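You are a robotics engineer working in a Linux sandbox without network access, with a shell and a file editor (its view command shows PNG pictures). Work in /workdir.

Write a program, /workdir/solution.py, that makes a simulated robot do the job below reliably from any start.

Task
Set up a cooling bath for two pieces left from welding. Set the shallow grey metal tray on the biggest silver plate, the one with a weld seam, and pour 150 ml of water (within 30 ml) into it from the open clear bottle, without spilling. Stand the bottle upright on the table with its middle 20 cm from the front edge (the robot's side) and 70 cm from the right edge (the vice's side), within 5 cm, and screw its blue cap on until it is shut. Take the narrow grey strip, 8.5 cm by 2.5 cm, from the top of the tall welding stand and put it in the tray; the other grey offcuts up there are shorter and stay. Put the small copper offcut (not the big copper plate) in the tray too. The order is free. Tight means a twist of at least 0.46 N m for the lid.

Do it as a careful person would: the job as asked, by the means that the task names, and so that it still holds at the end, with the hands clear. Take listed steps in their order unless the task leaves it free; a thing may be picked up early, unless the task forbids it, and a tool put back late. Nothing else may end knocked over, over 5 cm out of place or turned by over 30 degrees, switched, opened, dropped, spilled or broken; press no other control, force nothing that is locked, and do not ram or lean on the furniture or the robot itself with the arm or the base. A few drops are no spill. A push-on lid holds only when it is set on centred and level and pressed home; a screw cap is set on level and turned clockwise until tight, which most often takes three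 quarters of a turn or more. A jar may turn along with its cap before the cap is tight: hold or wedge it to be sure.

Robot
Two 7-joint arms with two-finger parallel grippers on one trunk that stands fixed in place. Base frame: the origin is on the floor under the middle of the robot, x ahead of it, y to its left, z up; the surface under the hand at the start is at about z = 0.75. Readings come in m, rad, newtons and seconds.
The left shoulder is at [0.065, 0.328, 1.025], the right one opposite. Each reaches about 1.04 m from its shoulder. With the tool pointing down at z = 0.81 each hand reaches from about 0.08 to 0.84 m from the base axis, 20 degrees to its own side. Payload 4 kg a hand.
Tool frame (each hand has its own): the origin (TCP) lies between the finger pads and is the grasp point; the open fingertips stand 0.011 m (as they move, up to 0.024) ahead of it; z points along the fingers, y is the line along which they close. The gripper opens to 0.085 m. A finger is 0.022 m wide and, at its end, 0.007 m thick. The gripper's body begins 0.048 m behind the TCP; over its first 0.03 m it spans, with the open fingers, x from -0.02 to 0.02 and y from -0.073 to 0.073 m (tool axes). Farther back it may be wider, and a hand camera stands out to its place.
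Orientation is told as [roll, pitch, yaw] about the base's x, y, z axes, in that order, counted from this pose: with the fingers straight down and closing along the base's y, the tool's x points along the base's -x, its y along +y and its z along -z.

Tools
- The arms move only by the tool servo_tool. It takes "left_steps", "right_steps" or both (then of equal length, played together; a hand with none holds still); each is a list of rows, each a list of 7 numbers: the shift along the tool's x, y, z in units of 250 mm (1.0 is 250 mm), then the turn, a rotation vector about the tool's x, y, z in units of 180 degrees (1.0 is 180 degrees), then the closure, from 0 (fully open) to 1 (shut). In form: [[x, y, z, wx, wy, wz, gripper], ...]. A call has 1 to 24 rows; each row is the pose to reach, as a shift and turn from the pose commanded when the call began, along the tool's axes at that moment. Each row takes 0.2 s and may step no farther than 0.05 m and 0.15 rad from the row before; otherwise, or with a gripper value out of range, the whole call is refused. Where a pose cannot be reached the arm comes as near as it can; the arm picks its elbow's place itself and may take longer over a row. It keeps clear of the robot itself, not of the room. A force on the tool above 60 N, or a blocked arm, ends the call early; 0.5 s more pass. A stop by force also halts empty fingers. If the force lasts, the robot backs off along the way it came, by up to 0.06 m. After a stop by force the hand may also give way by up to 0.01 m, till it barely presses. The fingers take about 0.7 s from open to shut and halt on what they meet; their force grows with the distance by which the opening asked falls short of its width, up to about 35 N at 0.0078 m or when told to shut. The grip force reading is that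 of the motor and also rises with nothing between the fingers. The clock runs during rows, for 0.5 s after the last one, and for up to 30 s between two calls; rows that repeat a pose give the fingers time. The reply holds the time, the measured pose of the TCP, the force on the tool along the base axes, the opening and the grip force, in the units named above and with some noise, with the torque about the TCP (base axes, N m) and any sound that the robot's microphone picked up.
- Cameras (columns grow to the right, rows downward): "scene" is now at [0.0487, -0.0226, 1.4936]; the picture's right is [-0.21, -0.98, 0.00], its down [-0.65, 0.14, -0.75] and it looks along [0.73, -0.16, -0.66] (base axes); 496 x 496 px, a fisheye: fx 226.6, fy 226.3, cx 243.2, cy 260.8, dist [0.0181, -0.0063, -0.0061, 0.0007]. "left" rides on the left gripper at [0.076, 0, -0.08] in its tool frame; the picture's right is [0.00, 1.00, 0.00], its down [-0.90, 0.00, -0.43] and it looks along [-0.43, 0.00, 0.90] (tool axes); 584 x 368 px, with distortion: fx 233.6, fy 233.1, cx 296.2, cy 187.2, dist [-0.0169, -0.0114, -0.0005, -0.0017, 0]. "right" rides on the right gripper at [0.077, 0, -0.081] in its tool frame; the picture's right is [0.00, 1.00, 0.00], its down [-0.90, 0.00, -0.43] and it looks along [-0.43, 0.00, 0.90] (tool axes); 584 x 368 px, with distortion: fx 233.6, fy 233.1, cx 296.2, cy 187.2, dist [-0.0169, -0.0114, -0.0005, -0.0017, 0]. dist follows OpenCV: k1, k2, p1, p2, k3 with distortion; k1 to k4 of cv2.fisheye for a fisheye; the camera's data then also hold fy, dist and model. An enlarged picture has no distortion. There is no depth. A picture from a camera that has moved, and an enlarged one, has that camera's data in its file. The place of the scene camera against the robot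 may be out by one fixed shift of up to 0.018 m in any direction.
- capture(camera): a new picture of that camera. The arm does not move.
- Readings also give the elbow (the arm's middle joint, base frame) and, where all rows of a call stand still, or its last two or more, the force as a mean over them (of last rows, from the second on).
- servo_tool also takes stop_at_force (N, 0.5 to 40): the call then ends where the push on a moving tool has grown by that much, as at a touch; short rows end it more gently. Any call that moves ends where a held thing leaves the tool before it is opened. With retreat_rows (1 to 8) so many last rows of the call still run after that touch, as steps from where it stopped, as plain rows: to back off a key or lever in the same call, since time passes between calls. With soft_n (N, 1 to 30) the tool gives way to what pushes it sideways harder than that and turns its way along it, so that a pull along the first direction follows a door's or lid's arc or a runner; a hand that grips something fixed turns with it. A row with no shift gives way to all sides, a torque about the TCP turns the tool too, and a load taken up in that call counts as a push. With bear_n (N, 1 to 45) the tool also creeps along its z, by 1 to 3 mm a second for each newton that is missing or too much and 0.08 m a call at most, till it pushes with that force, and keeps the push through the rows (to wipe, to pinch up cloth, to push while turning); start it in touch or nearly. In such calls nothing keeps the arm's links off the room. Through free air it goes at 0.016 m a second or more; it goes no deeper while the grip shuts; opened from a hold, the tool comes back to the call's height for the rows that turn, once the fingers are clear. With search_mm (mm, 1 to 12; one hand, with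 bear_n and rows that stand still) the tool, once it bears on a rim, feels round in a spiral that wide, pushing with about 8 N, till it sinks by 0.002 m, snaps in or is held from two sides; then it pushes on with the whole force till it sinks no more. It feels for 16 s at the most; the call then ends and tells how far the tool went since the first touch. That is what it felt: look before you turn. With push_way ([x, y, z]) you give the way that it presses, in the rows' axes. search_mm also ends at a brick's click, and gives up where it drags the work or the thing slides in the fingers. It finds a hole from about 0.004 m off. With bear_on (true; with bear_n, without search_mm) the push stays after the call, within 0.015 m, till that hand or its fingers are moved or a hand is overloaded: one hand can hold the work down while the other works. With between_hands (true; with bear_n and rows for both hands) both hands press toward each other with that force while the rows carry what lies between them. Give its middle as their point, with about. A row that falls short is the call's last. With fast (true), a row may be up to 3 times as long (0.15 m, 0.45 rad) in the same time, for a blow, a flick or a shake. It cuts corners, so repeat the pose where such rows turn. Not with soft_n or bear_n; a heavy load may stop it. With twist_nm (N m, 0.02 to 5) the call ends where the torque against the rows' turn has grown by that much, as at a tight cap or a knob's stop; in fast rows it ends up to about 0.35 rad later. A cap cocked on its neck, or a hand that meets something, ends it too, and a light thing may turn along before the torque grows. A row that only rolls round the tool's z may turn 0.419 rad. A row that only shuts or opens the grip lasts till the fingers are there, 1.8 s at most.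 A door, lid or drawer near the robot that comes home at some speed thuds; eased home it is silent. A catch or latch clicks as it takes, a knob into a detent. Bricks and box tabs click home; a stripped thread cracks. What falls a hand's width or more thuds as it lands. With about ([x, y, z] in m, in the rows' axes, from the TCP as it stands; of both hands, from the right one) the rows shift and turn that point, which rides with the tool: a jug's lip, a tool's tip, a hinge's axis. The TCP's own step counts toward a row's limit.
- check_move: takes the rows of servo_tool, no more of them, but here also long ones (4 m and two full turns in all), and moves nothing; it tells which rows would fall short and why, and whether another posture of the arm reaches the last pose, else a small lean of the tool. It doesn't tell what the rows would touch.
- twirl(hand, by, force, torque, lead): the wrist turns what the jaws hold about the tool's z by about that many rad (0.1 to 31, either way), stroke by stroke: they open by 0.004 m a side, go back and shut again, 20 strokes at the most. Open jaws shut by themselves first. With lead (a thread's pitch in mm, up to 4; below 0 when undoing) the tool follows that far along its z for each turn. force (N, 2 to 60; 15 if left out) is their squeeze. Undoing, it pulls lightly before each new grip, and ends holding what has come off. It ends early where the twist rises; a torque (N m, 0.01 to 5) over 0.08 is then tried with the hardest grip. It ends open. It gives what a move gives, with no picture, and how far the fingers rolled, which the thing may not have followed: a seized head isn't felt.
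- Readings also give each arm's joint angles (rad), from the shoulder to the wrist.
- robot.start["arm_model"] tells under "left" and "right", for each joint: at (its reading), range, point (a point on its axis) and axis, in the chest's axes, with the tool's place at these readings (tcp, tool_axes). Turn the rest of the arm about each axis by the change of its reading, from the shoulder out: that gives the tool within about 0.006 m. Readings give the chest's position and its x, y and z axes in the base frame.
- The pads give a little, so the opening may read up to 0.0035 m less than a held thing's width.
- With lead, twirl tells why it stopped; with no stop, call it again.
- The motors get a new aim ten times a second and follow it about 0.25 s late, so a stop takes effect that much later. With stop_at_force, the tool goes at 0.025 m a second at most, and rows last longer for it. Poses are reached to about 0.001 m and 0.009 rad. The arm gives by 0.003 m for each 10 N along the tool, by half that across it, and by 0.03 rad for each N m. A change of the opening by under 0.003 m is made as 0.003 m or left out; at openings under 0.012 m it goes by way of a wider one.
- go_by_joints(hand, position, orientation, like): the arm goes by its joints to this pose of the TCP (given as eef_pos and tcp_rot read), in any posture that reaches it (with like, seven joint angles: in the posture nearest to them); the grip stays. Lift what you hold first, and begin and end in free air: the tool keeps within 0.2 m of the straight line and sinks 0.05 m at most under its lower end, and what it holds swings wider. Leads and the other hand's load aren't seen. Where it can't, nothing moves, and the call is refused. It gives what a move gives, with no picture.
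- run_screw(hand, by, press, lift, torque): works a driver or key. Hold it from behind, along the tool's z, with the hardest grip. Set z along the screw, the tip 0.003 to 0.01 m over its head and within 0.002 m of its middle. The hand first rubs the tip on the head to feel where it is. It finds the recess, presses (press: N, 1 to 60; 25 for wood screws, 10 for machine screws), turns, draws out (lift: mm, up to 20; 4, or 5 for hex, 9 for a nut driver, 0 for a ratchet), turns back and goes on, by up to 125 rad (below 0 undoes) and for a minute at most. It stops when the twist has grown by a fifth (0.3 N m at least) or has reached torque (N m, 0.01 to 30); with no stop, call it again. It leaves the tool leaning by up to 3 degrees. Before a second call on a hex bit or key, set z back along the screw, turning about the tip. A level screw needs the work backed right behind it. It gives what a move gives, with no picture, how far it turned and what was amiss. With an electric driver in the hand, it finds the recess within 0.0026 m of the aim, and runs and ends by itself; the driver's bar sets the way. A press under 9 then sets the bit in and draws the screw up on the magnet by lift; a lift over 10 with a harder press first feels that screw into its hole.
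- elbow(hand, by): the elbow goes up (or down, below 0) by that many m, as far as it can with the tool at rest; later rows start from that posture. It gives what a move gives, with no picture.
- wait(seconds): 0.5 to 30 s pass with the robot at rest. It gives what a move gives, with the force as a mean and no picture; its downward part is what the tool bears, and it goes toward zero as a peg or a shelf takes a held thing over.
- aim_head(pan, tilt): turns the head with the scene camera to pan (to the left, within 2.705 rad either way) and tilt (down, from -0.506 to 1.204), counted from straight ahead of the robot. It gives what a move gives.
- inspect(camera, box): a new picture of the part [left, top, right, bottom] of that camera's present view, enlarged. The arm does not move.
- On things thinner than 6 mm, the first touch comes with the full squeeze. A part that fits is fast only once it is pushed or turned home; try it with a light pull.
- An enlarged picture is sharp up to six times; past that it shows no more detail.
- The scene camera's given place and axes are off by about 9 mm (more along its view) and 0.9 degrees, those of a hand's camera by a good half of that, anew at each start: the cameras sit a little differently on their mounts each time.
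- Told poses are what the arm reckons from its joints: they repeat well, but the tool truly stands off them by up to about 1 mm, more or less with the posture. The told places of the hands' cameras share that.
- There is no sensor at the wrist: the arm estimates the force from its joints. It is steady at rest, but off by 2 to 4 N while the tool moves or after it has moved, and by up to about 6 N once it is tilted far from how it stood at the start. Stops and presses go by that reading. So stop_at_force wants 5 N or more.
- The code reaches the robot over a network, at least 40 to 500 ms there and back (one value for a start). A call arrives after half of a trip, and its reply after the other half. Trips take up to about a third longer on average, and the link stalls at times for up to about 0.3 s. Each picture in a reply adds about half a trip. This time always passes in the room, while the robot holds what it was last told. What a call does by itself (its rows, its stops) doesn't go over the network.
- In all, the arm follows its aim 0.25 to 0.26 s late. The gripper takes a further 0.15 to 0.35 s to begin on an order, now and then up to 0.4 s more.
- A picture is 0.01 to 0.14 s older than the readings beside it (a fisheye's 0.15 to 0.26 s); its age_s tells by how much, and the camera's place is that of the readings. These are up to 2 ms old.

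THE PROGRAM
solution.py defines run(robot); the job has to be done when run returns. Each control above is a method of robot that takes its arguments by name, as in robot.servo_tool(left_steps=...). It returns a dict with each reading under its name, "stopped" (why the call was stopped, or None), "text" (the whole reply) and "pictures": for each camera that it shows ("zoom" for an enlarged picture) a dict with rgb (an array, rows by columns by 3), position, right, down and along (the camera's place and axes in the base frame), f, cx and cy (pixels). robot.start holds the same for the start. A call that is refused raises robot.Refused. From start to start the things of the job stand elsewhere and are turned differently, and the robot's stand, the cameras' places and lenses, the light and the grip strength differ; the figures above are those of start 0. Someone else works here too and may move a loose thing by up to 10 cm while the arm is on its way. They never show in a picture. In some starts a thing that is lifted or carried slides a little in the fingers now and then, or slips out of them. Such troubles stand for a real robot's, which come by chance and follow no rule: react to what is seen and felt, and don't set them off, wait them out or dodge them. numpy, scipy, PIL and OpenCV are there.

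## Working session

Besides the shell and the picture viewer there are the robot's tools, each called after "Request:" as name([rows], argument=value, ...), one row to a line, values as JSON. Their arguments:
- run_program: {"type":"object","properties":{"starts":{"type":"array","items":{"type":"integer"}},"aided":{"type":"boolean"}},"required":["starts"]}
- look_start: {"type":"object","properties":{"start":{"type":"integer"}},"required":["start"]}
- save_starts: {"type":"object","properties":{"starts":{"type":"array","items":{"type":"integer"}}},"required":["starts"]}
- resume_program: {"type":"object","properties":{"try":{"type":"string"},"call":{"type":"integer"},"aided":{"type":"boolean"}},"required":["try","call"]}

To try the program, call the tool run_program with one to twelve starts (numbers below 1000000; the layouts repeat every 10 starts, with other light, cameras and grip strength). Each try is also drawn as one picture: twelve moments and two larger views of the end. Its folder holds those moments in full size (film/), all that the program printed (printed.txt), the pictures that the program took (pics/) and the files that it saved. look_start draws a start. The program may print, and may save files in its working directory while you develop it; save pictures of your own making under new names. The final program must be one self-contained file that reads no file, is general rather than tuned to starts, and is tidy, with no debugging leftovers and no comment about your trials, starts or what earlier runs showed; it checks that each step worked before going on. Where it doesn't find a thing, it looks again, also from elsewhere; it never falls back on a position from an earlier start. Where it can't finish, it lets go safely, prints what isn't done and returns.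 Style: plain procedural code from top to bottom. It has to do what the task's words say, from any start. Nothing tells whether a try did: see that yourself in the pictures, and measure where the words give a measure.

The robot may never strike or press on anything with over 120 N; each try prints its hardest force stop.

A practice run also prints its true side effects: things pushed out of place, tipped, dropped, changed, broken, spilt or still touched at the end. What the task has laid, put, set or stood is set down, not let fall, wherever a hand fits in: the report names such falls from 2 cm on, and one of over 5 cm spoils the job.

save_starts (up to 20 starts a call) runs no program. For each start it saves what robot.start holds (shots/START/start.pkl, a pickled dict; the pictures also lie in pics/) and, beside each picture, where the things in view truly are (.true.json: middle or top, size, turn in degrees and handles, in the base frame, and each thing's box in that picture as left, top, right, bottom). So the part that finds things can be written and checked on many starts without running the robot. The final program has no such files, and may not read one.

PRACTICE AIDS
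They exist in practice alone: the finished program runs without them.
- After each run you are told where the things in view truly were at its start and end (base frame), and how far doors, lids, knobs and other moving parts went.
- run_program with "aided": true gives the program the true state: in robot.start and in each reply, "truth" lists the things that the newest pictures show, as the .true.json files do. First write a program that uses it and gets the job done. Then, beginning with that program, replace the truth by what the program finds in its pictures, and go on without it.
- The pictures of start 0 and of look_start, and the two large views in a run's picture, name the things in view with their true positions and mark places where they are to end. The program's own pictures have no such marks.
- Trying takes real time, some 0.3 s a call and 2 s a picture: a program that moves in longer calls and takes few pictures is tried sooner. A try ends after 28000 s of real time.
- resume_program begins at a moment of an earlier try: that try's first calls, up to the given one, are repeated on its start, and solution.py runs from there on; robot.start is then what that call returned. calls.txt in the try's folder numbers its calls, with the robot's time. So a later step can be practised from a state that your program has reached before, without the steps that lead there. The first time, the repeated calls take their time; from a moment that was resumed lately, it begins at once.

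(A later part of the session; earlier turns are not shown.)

```bash
cd /workdir && sed -n 420,860p solution.py
```

```text
def pinch_way(point, yaw, lean, width):
    """The way at which the lowest corner of the fingertips is at the point."""
    axes = tool_axes(np.array([0, 0, 0, yaw, lean], float))
    return np.r_[point - axes[:, 2] * tip_reach(width) + axes[:, 0] * 0.011 * (lean > 0), yaw, lean]


def viewpoint(way):
    """A way above a grip from which the hand camera sees past the fingers."""
    return way + np.r_[0.075 * UP - 0.02 * heading(way[3]), 0, 0]


def approach_gap(hand, way, width, ignore):
    """The clearance on the way down to a grip."""
    top = raised(viewpoint(way), max(OVER_ALL - viewpoint(way)[2], 0))
    column = np.vstack([top, spaced([top, viewpoint(way), raised(way, 0.02), way], 0.02, 10)])
    return clearance(hand, column, hand_balls(width), ignore).min()


def take_hold(hand, name):
    """Notes that the hand now carries the thing."""
    state['held'][hand] = name
    state['load'][hand] = in_tool_frame(thing_balls(name, world[name]), *pose(hand))


def let_go(hand, width):
    set_grip(hand, width)
    state['held'][hand], state['load'][hand] = None, np.zeros((0, 4))


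def withdraw(hand, width):
    """Opens the fingers and rises from a grip to its viewpoint."""
    let_go(hand, width)
    glide(hand, raised(present_way(hand), 0.04), viewpoint(present_way(hand)), step=0.02)


def still_holds(hand, width):
    return opening(hand) > width - max(0.3 * width, 0.0012)


def loaded_balls(hand):
    return np.vstack([hand_balls(opening(hand)), state['load'][hand]])


def way_out(hand, ignore):
    """The nearest way, level with the present one, at which the hand and its load stand clear."""
    here, directions = present_way(hand), np.array([[*heading(yaw), 0, 0] for yaw in range(0, 360, 30)])
    for far in np.arange(0, 0.07, 0.02):
        gaps = clearance(hand, here + far * directions, loaded_balls(hand), ignore)
        if gaps.max() > 0.2 * far:
            return here + far * directions[gaps.argmax()]
    return here


def loaded_route(hand, goal, levels, ignore):
    start = way_out(hand, ignore)
    ways = plan_route(hand, start, goal, levels, loaded_balls(hand), ignore)[0]
    if ways is None:
        raise RuntimeError('the %s hand has no free way with the %s' % (hand, state['held'][hand]))
    return [start, *ways]


def carry(hand, goal, levels, width, ignore, step=0.02):
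    """Takes the hand with its load to the goal. Tells whether the load is still in it."""
    for _ in range(3):
        if not still_holds(hand, width):
            return False
        glide(hand, *loaded_route(hand, goal, levels, ignore), step=step, turn=5.0, ease=3)
        if np.linalg.norm(pose(hand)[0] - goal[:3]) < 0.01:
            return still_holds(hand, width)
    raise RuntimeError('the %s hand was held up with the %s' % (hand, state['held'][hand]))


def room_at(place, ignore=()):
    """The level gap between a place and the nearest thing or the table's front edge."""
    gaps = [(place[:3] - on_table(0, 0)) @ heading(world['table'][3])]
    for middle, yaw, half_length, half_width, rounding, *_ in obstacles(ignore):
        offset = place[:2] - middle
        gaps.append(np.hypot(max(abs(offset @ heading(yaw)[:2]) - half_length, 0),
                             max(abs(offset @ heading(yaw + 90)[:2]) - half_width, 0)) - rounding)
    return min(gaps)


# ---------------------------------------------------------------- pictures

def as_view(camera, picture):
    """A picture with its camera's data and with the balls that may hide things in it."""
    view = {key: picture[key] for key in ('rgb', 'f', 'cx', 'cy', 'fy', 'dist', 'model') if key in picture}
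    axes = np.column_stack([picture['right'], picture['down'], picture['along']])
    view.update(camera=camera, position=np.array(picture['position']), axes=Rotation.from_matrix(axes).as_matrix(),
                robot=np.vstack([robot_balls(hand) for hand in HANDS]))
    if 'dist' in view:
        state['plain view'][camera] = (view, pose(camera) if camera in HANDS else None)
    return view


def look(camera):
    return as_view(camera, call('capture', camera=camera)['pictures'][camera])


def zoom(camera, point, radius):
    """An enlarged view of what lies within radius of the point."""
    view, then = state['plain view'][camera]
    if camera in HANDS:
        position, axes = pose(camera)
        turn = axes @ then[1].T
        view = dict(view, position=position + turn @ (view['position'] - then[0]), axes=turn @ view['axes'])
    size = np.array(view['rgb'].shape[1::-1])
    rim = project(view, point[:3] + radius * np.vstack([np.eye(3), -np.eye(3)]))
    low, high = np.clip(rim.min(0), 0, size), np.clip(rim.max(0), 0, size)
    half = size / 2 * np.clip(((high - low) / size).max(), 1 / 6, 1)
    middle = np.clip((low + high) / 2, half, size - half)
    box = [int(round(v)) for v in (*(middle - half), *(middle + half))]
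    return as_view(camera, call('inspect', camera=camera, box=box)['pictures']['zoom'])


def true_camera(view, fix=None):
    """The camera's place and axes with the correction for its mount."""
    fix = state['mount fix'][view['camera']] if fix is None else fix
    return view['position'] + view['axes'] @ fix[:3], view['axes'] @ Rotation.from_rotvec(fix[3:]).as_matrix()


def through_lens(view, x, y):
    """Where directions (x, y, 1) in the camera's axes land in the picture."""
    if view.get('model') == 'fisheye':
        k, r = view['dist'], np.hypot(x, y) + 1e-12
        t = np.arctan(r)
        scale = t * (1 + k[0] * t ** 2 + k[1] * t ** 4 + k[2] * t ** 6 + k[3] * t ** 8) / r
        x, y = x * scale, y * scale
    elif 'dist' in view:
        k, r2 = view['dist'], np.minimum(x * x + y * y, 3.0)
        scale = 1 + k[0] * r2 + k[1] * r2 ** 2 + k[4] * r2 ** 3
        x, y = (x * scale + 2 * k[2] * x * y + k[3] * (r2 + 2 * x * x),
                y * scale + 2 * k[3] * x * y + k[2] * (r2 + 2 * y * y))
    return np.stack([view['f'] * x + view['cx'], view.get('fy', view['f']) * y + view['cy']], -1)


def project(view, points, fix=None):
    position, axes = true_camera(view, fix)
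    local = (points - position) @ axes
    depth = np.maximum(local[..., 2], 0.05 * np.linalg.norm(local, axis=-1))
    return through_lens(view, local[..., 0] / depth, local[..., 1] / depth)


def onto_level(view, pixels, z):
    """The points at height z that the pixels show."""
    xy = (pixels - [view['cx'], view['cy']]) / view['f']
    for _ in range(25):
        xy = xy + (pixels - through_lens(view, xy[..., 0], xy[..., 1])) / view['f']
    position, axes = true_camera(view)
    rays = np.concatenate([xy, np.ones_like(xy[..., :1])], -1) @ axes.T
    return position + rays * (z - position[2]) / np.minimum(rays[..., 2:], -1e-6)


def sample(view, points):
    """The colours that a sheet of points has in the view, and which of them lie in the picture."""
    pixels = project(view, points).astype(np.float32)
    image = view['rgb'].astype(np.float32)
    shrink = np.median(np.linalg.norm(np.diff(pixels[::8], axis=1), axis=-1))
    if shrink > 1.3:
        image = cv2.GaussianBlur(image, (0, 0), min(0.4 * shrink, 4.0))
    inside = np.all((pixels > 2) & (pixels < np.array(image.shape[1::-1]) - 3), axis=-1)
    return cv2.remap(image, pixels, None, cv2.INTER_CUBIC, borderMode=cv2.BORDER_REPLICATE), inside


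def hidden(view, points, balls):
    """Which of the points lie behind one of the balls."""
    position = true_camera(view)[0]
    rays = points - position
    length = np.linalg.norm(rays, axis=-1, keepdims=True)
    offsets = balls[:, :3] - position
    keep = np.linalg.norm(offsets, axis=1) > balls[:, 3] + 0.015
    offsets, radii = offsets[keep], balls[keep, 3]
    along = (rays / length) @ offsets.T
    miss = np.sum(offsets ** 2, axis=1) - along ** 2
    return np.any((miss < radii ** 2) & (along > 0) & (along < length), axis=-1)


def level_sheet(middle, half, step, yaw=0.0):
    """A level grid of points round the middle; columns run along the heading yaw."""
    u, v = (np.arange(-round(h / step), round(h / step) + 1) * step for h in half)
    return middle[:3] + u[None, :, None] * heading(yaw) + v[:, None, None] * heading(yaw + 90)


def from_above(view, sheet, covers=()):
    """The view's colours on a level sheet, and where neither the robot nor the balls of the covers hide it."""
    image, inside = sample(view, sheet)
    covered = hidden(view, sheet[::4, ::4], np.vstack([view['robot'], *covers])).astype(np.uint8)
    covered = cv2.resize(cv2.dilate(covered, np.ones((2, 2), np.uint8)), inside.shape[::-1])
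    return image, inside & (covered == 0)


# ---------------------------------------------------------------- the table and the cameras

def blurred(image, sigma):
    return cv2.GaussianBlur(image, (0, 0), sigma)


def brightness(image):
    return np.log(np.maximum(image.mean(-1), 0) + 8)


def peaks(score, spacing, least):
    """Rows and columns of the local maxima that reach the least score, best first."""
    found = np.argwhere((score == ndimage.maximum_filter(score, spacing)) & (score >= least))
    return found[np.argsort(-score[tuple(found.T)])]


def holes_in(view):
    """The pixels at which the view shows the table's dark round holes."""
    sheet = level_sheet(np.array([0.52, -0.2, TABLE]), (0.4, 0.84), 0.002)
    image, free = from_above(view, sheet)
    grey = blurred(brightness(image), 1.0)
    rim = np.zeros((17, 17), np.uint8)
    cv2.circle(rim, (8, 8), 7, 1)
    depth = cv2.erode(grey, rim) - blurred(grey, 1.5)
    rays = sheet - view['position']
    detail = view['f'] * -rays[..., 2] / np.sum(rays ** 2, axis=-1)
    usable = cv2.erode((free & (detail > 280)).astype(np.uint8), np.ones((19, 19), np.uint8), borderValue=0)
    middles = []
    for row, column in peaks(depth * usable, 15, 0.3):
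        patch = np.s_[row - 7:row + 8, column - 7:column + 8]
        dark = np.clip(np.median(grey[patch]) - grey[patch] - 0.15, 0, 0.3)
        if 20 < dark.sum() / 0.3 < 110:
            middles.append(np.average(sheet[patch], axis=(0, 1), weights=dark))
    return project(view, np.reshape(middles, (-1, 3)))


def grid_phase(points, yaw):
    """Where a square grid of holes with this heading lies among the points, and how well it fits them."""
    waves = np.exp(2j * np.pi / HOLE_PITCH * points @ np.array([heading(yaw), heading(yaw + 90)]).T).mean(0)
    return np.angle(waves) * HOLE_PITCH / (2 * np.pi), np.abs(waves).sum()


def holes_at(cells, grid):
    """The holes at these cells of a grid that is given as [offset, offset, pitch, pitch, yaw]."""
    return TABLE * UP + (cells * grid[2:4] + grid[:2]) @ np.array([heading(grid[4]), heading(grid[4] + 90)])


def match_holes(view, pixels, grid, rough):
    """The grid's cells that the pixels show, and those pixels. A rough match allows for a shifted camera."""
    found = onto_level(view, pixels, TABLE)
    along = found @ np.array([heading(grid[4]), heading(grid[4] + 90)]).T - grid[:2]
    if rough and len(found):
        along -= wrap(grid_phase(found, grid[4])[0] - grid[:2], HOLE_PITCH)
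    cells = np.round(along / grid[2:4])
    good = np.linalg.norm(along - cells * grid[2:4], axis=1) < (0.018 if rough else 0.004)
    return cells[good], pixels[good]


def calibrate(views):
    """Corrects the cameras' mounts until all views agree on the grid of holes. Returns the holes and their heading."""
    pixels = [holes_in(view) for view in views]
    by_hands = np.vstack([onto_level(view, seen, TABLE) for view, seen in zip(views, pixels) if view['camera'] in HANDS])
    if len(by_hands) < 40:
        raise RuntimeError('the table is not to be seen')
    yaw = max(np.arange(-15, 15, 0.25), key=lambda angle: grid_phase(by_hands, angle)[1])
    spread = np.repeat([0.005, 0.008, 0.005, 0.008, 0.015, 0.015], 3)

    def misfit(unknowns):
        state['mount fix'].update(zip((*HANDS, 'scene'), unknowns[:18].reshape(3, 6)))
        errors = [(project(view, holes_at(cells, unknowns[18:])) - seen).ravel() * 500 / view['f']
                  for view, (cells, seen) in zip(views, matches)]
        return np.concatenate([*errors, 0.7 * unknowns[:18] / spread])

    unknowns = np.r_[np.zeros(18), grid_phase(by_hands, yaw)[0], HOLE_PITCH, HOLE_PITCH, yaw]
    for rough in (True, False):
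        matches = [match_holes(view, seen, unknowns[18:], rough) for view, seen in zip(views, pixels)]
        unknowns = least_squares(misfit, unknowns, loss='soft_l1', x_scale=np.r_[spread, 0.005, 0.005, 0.001, 0.001, 0.5]).x
    return holes_at(np.vstack([cells for cells, _ in matches]), unknowns[18:]), unknowns[22]


def table_corner(holes, yaw):
    """The spot of the table's front right corner, half a pitch beyond its first row and column of holes."""
    corner = np.array([0.0, 0.0, TABLE])
    for direction in (heading(yaw), heading(yaw + 90)):
        lines, counts = np.unique(np.round(holes @ direction, 4), return_counts=True)
        corner += (lines[counts >= 3].min() - HOLE_PITCH / 2) * direction
    return np.r_[corner, yaw]


# ---------------------------------------------------------------- finding flat things

def redness(image):
    return (image[..., 0] - image[..., 2]) / (np.maximum(image.sum(-1), 0) + 30)


def slopes_on(view, sheet, step, covers):
    """The view's gradients of brightness and redness on a sheet, together under 1 in length, and its free pixels."""
    image, free = from_above(view, sheet, covers)
    middle = sheet[sheet.shape[0] // 2, sheet.shape[1] // 2]
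    sigma = max(0.8, 0.5 * np.linalg.norm(middle - view['position']) / view['f'] / step)
    layers = [blurred(layer, sigma) for layer in (brightness(image), 4 * redness(image))]
    slopes = np.dstack([np.gradient(layer, axis=axis) for axis in (1, 0) for layer in layers]) * sigma
    return slopes / np.sqrt(np.sum(slopes ** 2, axis=-1, keepdims=True) + 0.02 ** 2), free


def edge_field(name, view, sheet, step):
    """Two gradients along x, the same two along y, and where they count.

    A tray's wall shows as a dark band between its rim and its foot. Its field holds the gradient
    of that band, paired with the direction away from the camera, which tells the gradient's sign.
    """
    covers = [thing_balls(other, world[other]) for other in ('bottle', 'tray')[:1 + (name == 'plate')] if other in world]
    if name == 'tray':
        away = sheet - true_camera(view)[0]
        away = away[..., :2] / -away[..., 2:]
        (rim, free), (foot, _) = (slopes_on(view, sheet - drop * UP, step, covers) for drop in (0.003, SIZE['tray'][2] + 0.004))
        slopes = (rim - foot) / 2
        slopes[..., 1::2] = away
    else:
        slopes, free = slopes_on(view, sheet, step, covers)
    return np.dstack([slopes * free[..., None], free]).astype(np.float32)


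def side_strengths(name, fields, turn, shape, lengths):
    """How well each pixel of the turned fields lies amid a straight edge: one along the rows, one along the columns."""
    cos, sin = np.float32(turn[:, 0])
    sums, weights = np.zeros((2, 2, *shape), np.float32)
    for field in fields:
        field = cv2.warpAffine(field, turn, shape[::-1], flags=cv2.INTER_LINEAR | cv2.WARP_INVERSE_MAP)
        by_x, by_y, free = field[..., :2], field[..., 2:4], field[..., 4]
        for side, (across, box) in enumerate(((cos * by_y - sin * by_x, (lengths[0], 1)), (cos * by_x + sin * by_y, (1, lengths[1])))):
            if name == 'tray':
                facing = np.clip(across[..., 1] * np.abs(across[..., 1]) / 0.3 ** 2, -1, 1)
                sums[side] += np.maximum(cv2.blur(across[..., 0] * facing, box), 0)
                weights[side] += cv2.blur(np.abs(facing), box)
                continue
            mean = cv2.blur(across, box)
            if name == 'rim':
                sums[side] += np.maximum(np.roll(mean[..., 0], 1, side) - np.roll(mean[..., 0], -1, side), 0) / 2 + 0.15 * cv2.blur(free, box)
            else:
                sums[side] += np.hypot(mean[..., 0], mean[..., 1])
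            weights[side] += cv2.blur(free, box)
    strengths = (sums + 0.03) / (weights + 0.1)
    if name == 'tray':  # the band starts at the rim's inner or outer edge, as the wall is seen from within or without
        return [0.4 * strength + 0.6 * ndimage.maximum_filter1d(strength, 3, side) for side, strength in enumerate(strengths)]
    return strengths


def match_outline(name, views, middle, reach, step, yaws):
    """The spots within reach of the middle at which the thing's outline fits the views, as rows [spot, score], best first."""
    length, width, height = SIZE['rim' if name == 'tray' else name]
    sheet = level_sheet(middle[:3] + height * UP, np.array(reach) + np.hypot(length, width) / 2, step)
    fields = [field for field in (edge_field(name, view, sheet, step) for view in views) if field[..., 4].mean() > 0.1]
    found = [np.r_[middle[:4], 0]]
    for yaw in yaws:
        axes = np.array([heading(yaw)[:2], heading(yaw + 90)[:2]])
        size = 2 * np.ceil((np.abs(axes) @ reach + np.array([length, width]) / 2) / step + 1).astype(int) + 1
        turn = np.c_[axes.T, (np.array(sheet.shape[1::-1]) - 1) / 2 - axes.T @ (size - 1) / 2]
        lengths = [int(0.45 * side / step) * 2 + 1 for side in (length, width)]
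        score = np.ones(size[::-1], np.float32)
        for strength, shift in zip(side_strengths(name, fields, turn, tuple(size[::-1]), lengths),
                                   ([0, width / 2 / step], [length / 2 / step, 0])):
            for sign in (-1, 1):
                score *= cv2.warpAffine(strength, np.c_[np.eye(2), sign * np.array(shift)], tuple(size))
        for row, column in peaks(score, 9, 0.2 ** 4)[:12]:
            offset = (np.array([column, row]) - (size - 1) / 2) * step @ axes
            if np.all(np.abs(offset) <= reach):
                found.append(np.r_[middle[:2] + offset, middle[2], yaw, score[row, column] ** 0.25])
    return np.array(sorted(found, key=lambda row: -row[4]))


def lies_over(place, name, margin=0.0):
    """Whether the place is over a flat thing, at least the margin inside its outline."""
    offset, (length, width, _) = place[:3] - world[name][:3], SIZE[name]
    return bool(abs(offset @ heading(world[name][3])) < length / 2 - margin
                and abs(offset @ heading(world[name][3] + 90)) < width / 2 - margin)


def on_stand(spot):
    return bool(spot[2] > TABLE + 0.1)


def over_part(place, part):
    """Whether the place is over one of the parts of the table that the hands keep out of."""
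    offset, (fronts, sides, _) = place[:3] - on_table(0, 0), KEEP_OUT[part]
    yaw = world['table'][3]
    return bool(offset @ heading(yaw) > fronts[0] + 0.012 and sides[0] < offset @ heading(yaw + 90) < sides[1])


def level_under(name, place):
    """The height of what a thing at this place lies on."""
    level = TABLE
    for below, rise in (('plate', SIZE['plate'][2]), ('tray', TRAY_WALL)):
        if below in world and name not in (below, 'plate') and lies_over(place, below):
            level = max(level, world[below][2] + rise)
    return level


def tint(name, views, spot):
    """How much redder a thing's middle is than each view as a whole."""
    sheet = level_sheet(spot[:3] + SIZE[name][2] * UP, np.array(SIZE[name][:2]) * 0.35, 0.002, spot[3])
    seen = [(from_above(view, sheet), view['rgb'][::8, ::8].astype(float)) for view in views]
    return np.median(np.concatenate([redness(image[free]) - np.median(redness(whole)) for (image, free), whole in seen] + [[0]]))


def could_be(name, views, spot):
    """Tells the pieces from their like: copper by its colour, a fallen strip by not having lain there before."""
    if name == 'strip' and not on_stand(spot):
        before = match_outline(name, state['first views'], spot, (0.006, 0.006), 0.0015, spot[3] + np.array([-4, 0, 4]))
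        if before[0, 4] > 0.44:
            return False
    return name not in PIECES or (tint(name, views, spot) > 0.074) == (name == 'copper')


def find_flat(name, views, middle, reach):
    """Spots for the tray, the plate or a piece within reach of the middle, and how well they fit.

    The tray's walls look somewhat like the strip, which has to show more clearly there.
    """
    step, turn = (0.0015, 4) if name in PIECES else (0.003, 3)
    rows = match_outline(name, views, middle, reach, step, np.arange(0, 180, turn))
    if on_stand(middle):
        rows = rows[[over_part(row, 'stand') for row in rows]]
    elif name == 'strip':
        rows = rows[[not (over_part(row, 'tools') or over_part(row, 'back')) for row in rows]]
    options = []
    for _ in range(14):
        if len(rows) == 0 or len(options) == 4:
            break
        spot, rough = rows[0, :4], rows[0, 4]
        rows = rows[[apart(row, spot) > 0.015 for row in rows]]
        spot[2] = middle[2] if on_stand(middle) else level_under(name, spot)
        fine = match_outline('rim' if name == 'tray' else name, views, spot, (3 * step, 3 * step), step / 3,
                             spot[3] + np.linspace(-turn, turn, 9))[0]
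        amid_walls = name == 'strip' and 'tray' in world and not on_stand(spot) and lies_over(spot, 'tray', -0.01)
        if could_be(name, views, fine[:4]):
            options.append((fine[:4], (rough + fine[4]) / 2 - 0.1 * amid_walls))
    return options


# ---------------------------------------------------------------- finding round blue things

def blueness(image, view):
    return (image[..., 2] - image[..., 0]) / np.float32(3 * np.median(view['rgb'][::8, ::8]) + 30)


def silhouette(view, name, middle, axes):
    """Points on the outline that the cap or the ring has in the view, and the outward directions there in the picture."""
    circle, (width, _, height) = np.array([heading(yaw) for yaw in range(0, 360, 4)]), SIZE[name]
    points = middle + np.vstack([circle * (width / 2 - inward) + side * UP * (height / 2 - BEVEL[name] + inward)
```

```bash
cd /workdir && sed -n 860,1290p solution.py
```

```text
    points = middle + np.vstack([circle * (width / 2 - inward) + side * UP * (height / 2 - BEVEL[name] + inward)
                                 for side in (-1, 1) for inward in (0, BEVEL[name])]) @ axes.T
    outward = circle[::2, :2]
    return points[np.argmax(outward @ project(view, points).T, axis=1)], outward


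def fit_round(name, views, middle, axes=np.eye(3), reach=(0.0075, 0.0075, 0.0)):
    """Shifts the cap or the ring along its axes until its outline fits the views. Returns its middle and how well it fits."""
    for step in (0.001, 0.00025):
        spans = [np.arange(-round(far / step), round(far / step) + 1) * step for far in reach]
        shifts = np.stack(np.meshgrid(*spans), -1).reshape(-1, 3) @ axes.T
        total, count = np.zeros(len(shifts)), 15
        for view in views:
            points, outward = silhouette(view, name, middle, axes)
            pixels = project(view, points + shifts[:, None])
            inside = np.all((pixels > 0) & (pixels < view['rgb'].shape[1::-1]), axis=-1)
            covers = view['robot'][np.linalg.norm(view['robot'][:, :3] - middle, axis=1) > 0.045]
            keep = inside.any(0) & ~hidden(view, points, covers)
            if keep.sum() < 12:
                continue
            ray = middle - view['position']
            scale = view['f'] / np.linalg.norm(ray)
            hollow = name == 'ring' and abs(ray @ axes[:, 2]) > 0.5 * np.linalg.norm(ray)
            gap = max(1.0, 0.8 * step * scale)
            image = blurred(view['rgb'].astype(np.float32), 0.6 * gap)
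            inner, outer, hole = (cv2.remap(image, (pixels + out * outward).astype(np.float32), None, cv2.INTER_LINEAR,
                                            borderMode=cv2.BORDER_REPLICATE) for out in (-gap, gap, -gap - 0.007 * scale))
            blue = blueness(inner, view)
            if hollow:
                contrast = 2 * (blue - np.maximum(blueness(outer, view), blueness(hole, view)))
            else:
                step_in_light = np.abs(brightness(inner) - brightness(outer))
                contrast = blue - blueness(outer, view) + np.clip(1.5 * blue, 0, 0.15) * step_in_light
            total += np.sum(np.tanh(contrast / 0.1) * inside * keep, axis=1)
            count += keep.sum()
        middle, reach = middle + shifts[np.argmax(total)], np.minimum(reach, 0.0015)
    return middle, total.max() / count


def find_round(name, views, middle, reach):
    """Spots for the cap, or for the bottle by the blue ring round its neck or by its cap, and how well they fit."""
    part = 'ring' if name == 'bottle' and not state['capped'] else 'cap'
    rise = RING_HEIGHT if part == 'ring' else SIZE['cap'][2] / 2 + CAP_SHUT * (name == 'bottle')
    sheet = level_sheet(middle[:3] + rise * UP, np.array(reach) + 0.03, 0.002)
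    distance = np.linalg.norm(level_sheet(np.zeros(3), (0.036, 0.036), 0.002), axis=-1)
    blue, plain = (distance < 0.014, np.abs(distance - 0.032) < 0.003) if part == 'cap' else (
        np.abs(distance - 0.017) < 0.0015, (distance < 0.01) | (np.abs(distance - 0.025) < 0.002))
    kernel = (blue / blue.sum() - plain / plain.sum()).astype(np.float32)
    total, weight = np.zeros(sheet.shape[:2]), 0.2
    for view in views:
        image, free = from_above(view, sheet)
        rays = view['position'] - sheet
        free = (cv2.blur(free.astype(np.float32), (19, 19)) > 0.6) & (rays[..., 2] > 0.35 * np.linalg.norm(rays, axis=-1))
        total, weight = total + cv2.filter2D(blueness(image, view), -1, kernel) * free, weight + free
    options = []
    for place in [middle, *(sheet[row, column] for row, column in peaks(total / weight, 15, 0.02)[:4])]:
        place = np.r_[place[:2], rise + (level_under(name, place) if name == 'cap' else TABLE)]
        place, fit = fit_round(part, views, place)
        options.append((np.r_[place - rise * UP, 0.0], fit))
    return options


def find(name, views, near=None):
    """A thing's spot on the near half of the table, or within a hand's width of the spot near. None if it is not seen."""
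    middle, reach = (np.r_[on_table(0.27, 0.8), 0], (0.27, 0.52)) if near is None else (near, (0.125, 0.125))
    options = (find_round if name in ('cap', 'bottle') else find_flat)(name, views, middle, reach)
    spot, fit = max(options, key=lambda option: option[1], default=(None, 0))
    return spot if fit > LEAST_FIT[name] else None


def find_again(name, views, spot):
    """A piece's spot if its outline shows, however faintly, just where it was last seen. Otherwise None."""
    best = match_outline(name, views, spot, (0.0045, 0.0045), 0.0005, spot[3] + np.linspace(-4, 4, 9))[0]
    return best[:4] if best[4] > LEAST_FIT['seen again'] else None


# ---------------------------------------------------------------- the water in the bottle

def water_line(view, foot, axis, levels):
    """How much the bottle's far wall shows one thin, unbroken and about level line at each of the levels."""
    bearing = np.degrees(np.arctan2(*(foot + 0.1 * axis - view['position'])[1::-1]))
    out = np.array([heading(bearing + angle) for angle in range(-40, 41)])
    out *= BOTTLE_BORE / np.sqrt(1 - (out @ axis) ** 2)[:, None]
    image, inside = sample(view, foot + levels[:, None, None] * axis + out)
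    ridge = np.abs(ndimage.gaussian_filter(brightness(image), (1.5, 2.0), order=(2, 0))) * inside
    ridge = ndimage.uniform_filter1d(ridge, 5, axis=0)
    ridge /= ridge + 4 * np.median(ridge[inside])
    rows, columns = np.indices(ridge.shape)
    slanted = [ndimage.map_coordinates(ridge, [rows + slope * (columns - 40), columns], order=1)
               for slope in np.linspace(-0.25, 0.25, 21)]
    return np.percentile(slanted, 30, axis=2).max(0)


# ---------------------------------------------------------------- keeping track of the things

def overview():
    """Enlarged views of the table's near half from the head."""
    return [zoom('scene', np.array([0.45, y, TABLE]), 0.3) for y in (-0.3, 0.14)]


def survey():
    """Looks over the table with every camera, calibrates them and finds the things."""
    views = [as_view(camera, state['robot'].start['pictures'][camera]) for camera in HANDS]
    for hand in HANDS:
        unfold(hand)
    call('aim_head', pan=0.0, tilt=0.95)
    views += [look('scene'), look('left'), look('right')] + overview()
    tours = {'left': [(0.36, 0.18, 1.08, -20, 20), (0.42, 0.08, 1.05, -110, 15), (0.33, 0.15, 1.05, 50, 5)],
             'right': [(0.42, -0.55, 1.06, -50, 25), (0.50, -0.20, 1.05, 10, 20), (0.38, -0.12, 1.05, 110, 15)]}
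    for hand in HANDS:
        for way in tours[hand]:
            glide(hand, np.array(way, float))
            views.append(look(hand))
        glide(hand, PARK[hand])
    world['table'] = table_corner(*calibrate(views))
    state['first views'] = views
    for name in ('bottle', 'tray', 'plate', 'cap', 'copper'):
        spot = find(name, views)
        if spot is not None:
            note(name, spot)
    locate('bottle', 'tray', 'plate')


def in_tray(name):
    """Whether the piece was last seen lying on the tray's floor."""
    return name in world and 'tray' in world and not on_stand(world[name]) and lies_over(world[name], 'tray', 0.012)


def shift_tray(spot):
    """Keeps the tray's new spot; what lies in it goes with it."""
    before = world.get('tray', spot)
    turn = Rotation.from_euler('z', spot[3] - before[3], degrees=True)
    for piece in filter(in_tray, PIECES):
        world[piece] = np.r_[spot[:3] + turn.apply(world[piece][:3] - before[:3]), world[piece][3] + spot[3] - before[3]]
    world['tray'] = spot


def note(name, spot):
    """Keeps the spot at which a thing has been seen, and tells whether it is a different one."""
    before = world.get(name, spot)
    spot = np.r_[spot[:3], 0.0 if name in ('cap', 'bottle') else wrap(spot[3], 180, before[3])]
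    if name == 'tray':
        shift_tray(spot)
    world[name] = spot
    return apart(spot, before) > 0.012 or abs(spot[3] - before[3]) > 10


def search_stand():
    """Looks at the stand's top from several sides. Returns the strip's spot there, or None."""
    (front, _), sides, _ = KEEP_OUT['stand']
    middle = on_table(front + 0.12, np.mean(sides)) + (STAND_TOP - TABLE) * UP
    views, spot = [], None
    for shift, yaw, lean in (((-0.16, 0.0), 0, 42), ((-0.15, -0.11), 20, 38), ((-0.15, 0.06), -25, 38)):
        if spot is None:
            travel('left', np.r_[middle[:2] + shift, STAND_TOP + 0.125, yaw, lean])
            views.append(zoom('left', middle, 0.12))
            spot = find('strip', views, near=np.r_[middle, 0]) if len(views) > 1 else None
    return spot


def search_table(name, last):
    """Looks from the head, and with the empty hands above the last spot and from other sides. Returns a spot or None."""
    tour = [('right', (0.45, -0.22, 1.06, 10, 20)), ('left', (0.40, 0.12, 1.06, -40, 20)), ('left', (0.34, 0.22, 1.06, 15, 15)),
            ('right', (0.36, -0.15, 1.06, 110, 15)), ('left', (0.36, 0.10, 1.06, -120, 15)), ('right', (0.36, -0.42, 1.06, -20, 15))]
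    if last is not None:
        last = np.r_[last[:2], TABLE, last[3]]
        hand = 'left' if last[1] > 0 and not state['held']['left'] else 'right'
        tour.insert(0, (hand, (*(last - 0.05 * np.r_[heading(MIDDLE_YAW[hand]), 0])[:2], 1.06, MIDDLE_YAW[hand], 0)))
    views = overview()
    for hand, way in tour:
        way = np.array(way, float)
        if state['held'][hand] or clearance(hand, way, hand_balls(opening(hand)))[0] < 0.005:
            continue
        travel(hand, way)
        views.append(look(hand))
        spot = None if last is None else find(name, views + [zoom(hand, last, 0.15)], near=last)
        park(hand)
        spot = find(name, views) if spot is None else spot
        if spot is not None:
            return spot
    return None


def search(name):
    """Finds a thing that has been lost from sight. Tells whether it lies elsewhere than it was thought to."""
    last, spot = world.get(name), None
    for hand in HANDS:
        if not state['held'][hand]:
            park(hand)
    if name == 'strip' and (last is None or on_stand(last)):
        spot = search_stand()
    if spot is None:
        spot = search_table(name, last)
    if spot is None:
        world.pop(name, None)
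        raise RuntimeError('the %s is not to be seen' % name)
    return note(name, spot)


def locate(*names):
    for name in names:
        if name not in world:
            search(name)


def moved_meanwhile(name):
    """Looks from the head whether a thing has been moved, and keeps its new spot if so."""
    balls = thing_balls(name, world[name])
    top = balls[balls[:, 2] > balls[:, 2].max() - 0.01, :3]
    view = zoom('scene', top.mean(0), 0.2)
    spot = find(name, [view], near=world[name]) if hidden(view, top, view['robot']).mean() < 0.4 else None
    return spot is not None and apart(spot, world[name]) > 0.012 and note(name, spot)


def look_closely(hand, name):
    """Looks at a thing below the hand, or searches for it. Tells whether it lies about where it was thought to."""
    before, way = world[name], present_way(hand)
    views = [look(hand), zoom(hand, before, SIZE[name][0] / 2 + 0.025)]
    spot = find(name, views, near=before)
    if spot is None and name in PIECES:
        spot = find_again(name, views, before)
    if spot is None and not on_stand(before):
        glide(hand, raised(way, 0.12))
        spot = find(name, [look(hand), zoom(hand, before, 0.14)], near=before)
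    if spot is not None:
        return not note(name, spot)
    if search(name):
        return False
    travel(hand, way, ignore=(name, 'plate'))
    return True


def find_dropped(hand, name):
    """Looks for a thing that has just slipped out of the hand."""
    here = present_way(hand)
    let_go(hand, SIZE[name][1] + 0.012)
    world[name] = np.r_[here[:2], STAND_TOP if over_part(here, 'stand') else TABLE, here[3]]
    search(name)


# ---------------------------------------------------------------- the strip and the copper offcut

def drop_way(hand, name, grip):
    """The best way to lay a piece that was taken at the way grip on the tray's floor, its spot there, and their merit."""
    tray, other = world['tray'], 'copper' if name == 'strip' else 'strip'
    taken = thing_balls(other, world[other])[:, :3] if other in world else np.zeros((1, 3))
    best = (None, None, -np.inf)
    for side, reach in ((90, 0.022), (270, 0.022), (0, 0.028), (180, 0.028)):
        bed = np.r_[tray[:3] + reach * heading(tray[3] + side) + TRAY_WALL * UP, tray[3] + side + 90]
        overlaps = np.linalg.norm(thing_balls(name, bed)[:, None, :3] - taken, axis=-1).min() < 0.034
        for yaw in yaws_for(hand, bed[3]):
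            turn = Rotation.from_euler('z', yaw - grip[3], degrees=True)
            way = np.r_[bed[:3] + turn.apply(grip[:3] - world[name][:3]), yaw, grip[4]]
            gap = approach_gap(hand, way, SIZE[name][1] + 0.012, ('tray', *PIECES, 'plate', 'arm'))
            merit = min(gap, 0.02) - 0.00005 * abs(yaw - grip[3]) - overlaps
            if gap > 0 and merit > best[2]:
                best = (way, bed, merit)
    return best


def hands_for(spot):
    """The hands that can work at the spot while the other one is parked."""
    return [hand for hand in HANDS if apart(spot, PARK[other_hand(hand)]) > 0.15]


def piece_grips(name, misses):
    """The ways to pinch a flat piece by its long edges, best first, as (hand, way)."""
    spot, width = world[name], SIZE[name][1]
    ignore = (name, 'plate', 'arm', 'stand', *STAND_PARTS) if on_stand(spot) else (name, 'plate', 'coupons', 'arm')
    backs = np.roll((0.018, 0.026, 0.008) if on_stand(spot) else (0.0, 0.014, -0.014), -misses)
    options = []
    for back in backs:
        for hand in hands_for(spot):
            for yaw in yaws_for(hand, spot[3]):
                for rank, lean in enumerate(PINCH_LEANS[name]):
                    way = pinch_way(spot[:3] - back * heading(yaw), yaw, lean, width)
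                    gap = approach_gap(hand, way, width + 0.012, ignore)
                    merit = drop_way(hand, name, way)[2] if gap > 0 else -np.inf
                    if np.isfinite(merit):
                        options.append((merit + min(gap, 0.03) - 0.003 * rank, hand, way))
        if options:
            break
    return [option[1:] for option in sorted(options, key=lambda option: -option[0])]


def way_off_stand(hand, hover):
    """Ways from over the stand down to the height of the way hover, over open table where a slipped piece is within reach."""
    start, best, best_cost = present_way(hand), [], np.inf
    for place in level_sheet(on_table(0.26, 1.04), (0.12, 0.16), 0.02).reshape(-1, 3):
        passes = any(lies_over(point, 'tray', -0.035) for point in np.linspace(start[:3], place, 20))
        cost = apart(place, on_table(0.27, 1.07)) + 3 * max(0.07 - room_at(place), 0) + passes
        for yaw in (hover[3], start[3]):
            ways = [np.r_[place[:2], start[2:]], np.r_[place[:2], hover[2], yaw, hover[4]]]
            if cost < best_cost and clearance(hand, spaced(ways, 0.02, 10), loaded_balls(hand)).min() > 0.008:
                best, best_cost = ways, cost
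    return best


def lay_in_tray(hand, name):
    """Carries a piece that the hand has just gripped low over the tray's rim and sets it down. Tells whether it got there."""
    width, grip, over_rim = SIZE[name][1], present_way(hand), SIZE['tray'][2] + 0.009
    glide(hand, raised(grip, 0.05 if on_stand(grip) else over_rim), step=0.01, ease=2)
    for _ in range(5):
        if not still_holds(hand, width):
            return False
        moved_meanwhile('bottle')
        drop, bed, _ = drop_way(hand, name, grip)
        if drop is None:
            break
        hover = raised(drop, over_rim)
        ways = way_off_stand(hand, hover) if pose(hand)[0][2] > STAND_TOP else []
        if ways:
            glide(hand, *ways, step=0.03, turn=6.0, ease=3)
        if not carry(hand, hover, [hover[2], OVER_ALL], width, (*PIECES, 'plate', 'tray')):
            return False
        tray = find('tray', [look(hand), zoom('scene', world['tray'], 0.2)], near=world['tray'])
        if tray is not None and apart(tray, world['tray']) > 0.008:
            note('tray', tray)
            continue
        glide(hand, raised(drop, 0.014), step=0.01)
        touch_down(hand, drop)
        if not still_holds(hand, width):
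            return False
        world[name] = bed
        withdraw(hand, width + 0.010)
        return True
    raise RuntimeError('there is no room to lay it in the tray')


def drag_shifts(name):
    """The straight shifts that bring a piece into the most room without its meeting anything, as (room, shift)."""
    spot, balls, options = world[name], thing_balls(name, world[name])[::2], []
    for far, yaw in product((0.05, 0.08, 0.12, 0.16), range(0, 360, 20)):
        shift = far * heading(yaw)
        passed = product(balls, np.linspace(0.025, far, 6))
        if all(room_at(ball[:3] + part * heading(yaw), (name, 'stand', 'stand top')) > ball[3] + 0.003 for ball, part in passed):
            options.append((min(room_at(spot[:3] + shift, (name,)), 0.09), shift))
    return sorted(options, key=lambda option: -option[0])[:8]


def drag_move(name):
    """The best way to draw a piece into the open under the shut fingertips, as (hand, first way, last way), or None."""
    spot, (length, _, height), ignore = world[name], SIZE[name], (name, 'plate', 'arm')
    shifts, balls = drag_shifts(name), hand_balls(0.0)
    best, best_merit = None, -np.inf
    for hand, along, turn, lean in product(hands_for(spot), (-0.35, 0, 0.35), range(-160, 161, 20), (30, 45, 60)):
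        point = spot[:3] + along * length * heading(spot[3]) + height * UP
        first = pinch_way(point, MIDDLE_YAW[hand] + turn, lean, 0.0)
        for room, shift in shifts if clearance(hand, first, balls, (*ignore, 'stand'))[0] > 0.005 else []:
            last = first + np.r_[shift, 0, 0]
            ways = spaced([raised(last, 0.02), raised(first, 0.02), first, last], 0.02, 10)
            gap = min(clearance(hand, ways, balls, (*ignore, 'stand')).min(), approach_gap(hand, last, 0.0, ignore))
            merit = min(gap, 0.025) + 0.3 * room - 0.0001 * lean
            if gap > 0.005 and merit > best_merit:
                best, best_merit = (hand, first, last), merit
    return best


def drag_out(name):
    """Draws a piece that lies where there is no room to pinch it into the open, and finds it there."""
    move = None if on_stand(world[name]) else drag_move(name)
    if move is None:
        raise RuntimeError('there is no room for the hand')
    hand, first, last = move
    park(other_hand(hand))
    set_grip(hand, 0)
    travel(hand, viewpoint(last), ignore=(name, 'plate'))
    glide(hand, raised(last, 0.02), step=0.02)
    if not glide(hand, raised(first, 0.02), step=0.005, stop_at_force=12) and touch_down(hand, first) is not None:
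        here = present_way(hand)
        glide(hand, here + last - first, step=0.007, ease=2, bear_n=7, push_way=(-pose(hand)[1][2]).tolist())
        world[name] = world[name] + np.r_[(present_way(hand) - here)[:2], 0, 0]
    glide(hand, raised(present_way(hand), 0.02), raised(last, 0.02), viewpoint(last), step=0.01)
    search(name)


def fetch_piece(name):
    """Puts the strip or the copper offcut into the tray."""
    width, misses = SIZE[name][1], 0
    if name in state['tried'] and name in world and not in_tray(name):
        search(name)
    state['tried'].add(name)
    locate('bottle', 'tray', name)
    for _ in range(12):
        if in_tray(name):
            return
        moved_meanwhile('bottle')
        moved_meanwhile('tray')
        grips = piece_grips(name, misses)
        if not grips:
            if not make_room(piece_grips, name, misses):
                drag_out(name)
            continue
        hand, way = grips[0]
        park(other_hand(hand))
        set_grip(hand, width + (0.008 if on_stand(world[name]) else 0.012))
        travel(hand, viewpoint(way), ignore=(name, 'plate'))
        if not look_closely(hand, name):
            continue
        grips = [grip for by, grip in piece_grips(name, misses) if by == hand and np.abs(grip - way)[3:].max() < 15]
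        if not grips:
            continue
        way = grips[0]
        glide(hand, raised(way, 0.035))
        glide(hand, raised(way, 0.005), step=0.005, stop_at_force=10)
        above = touch_down(hand, way)
        if above is not None and above < 0.0025 + 0.0005 * misses:
            glide(hand, raised(present_way(hand), 0.0006))
            set_grip(hand, 0)
        if not width - 0.0007 - 0.0005 * misses < opening(hand) < width + 0.003:
            misses += 1
            withdraw(hand, width + 0.012)
            continue
        take_hold(hand, name)
        if lay_in_tray(hand, name):
            look_closely(hand, name)
            park(hand)
        else:
            find_dropped(hand, name)
    raise RuntimeError('it could not be gripped')


# ---------------------------------------------------------------- the tray

def wall_reach(wall):
    return SIZE['tray'][1 if wall % 180 else 0] / 2 - TRAY_WALL / 2


def wall_way(tray, wall, yaw):
    """The way that pinches the middle of a tray's wall; wall is its heading from the tray's long side."""
    return pinch_way(tray[:3] + wall_reach(wall) * heading(tray[3] + wall) + 0.009 * UP, yaw, 0, TRAY_WALL)
```

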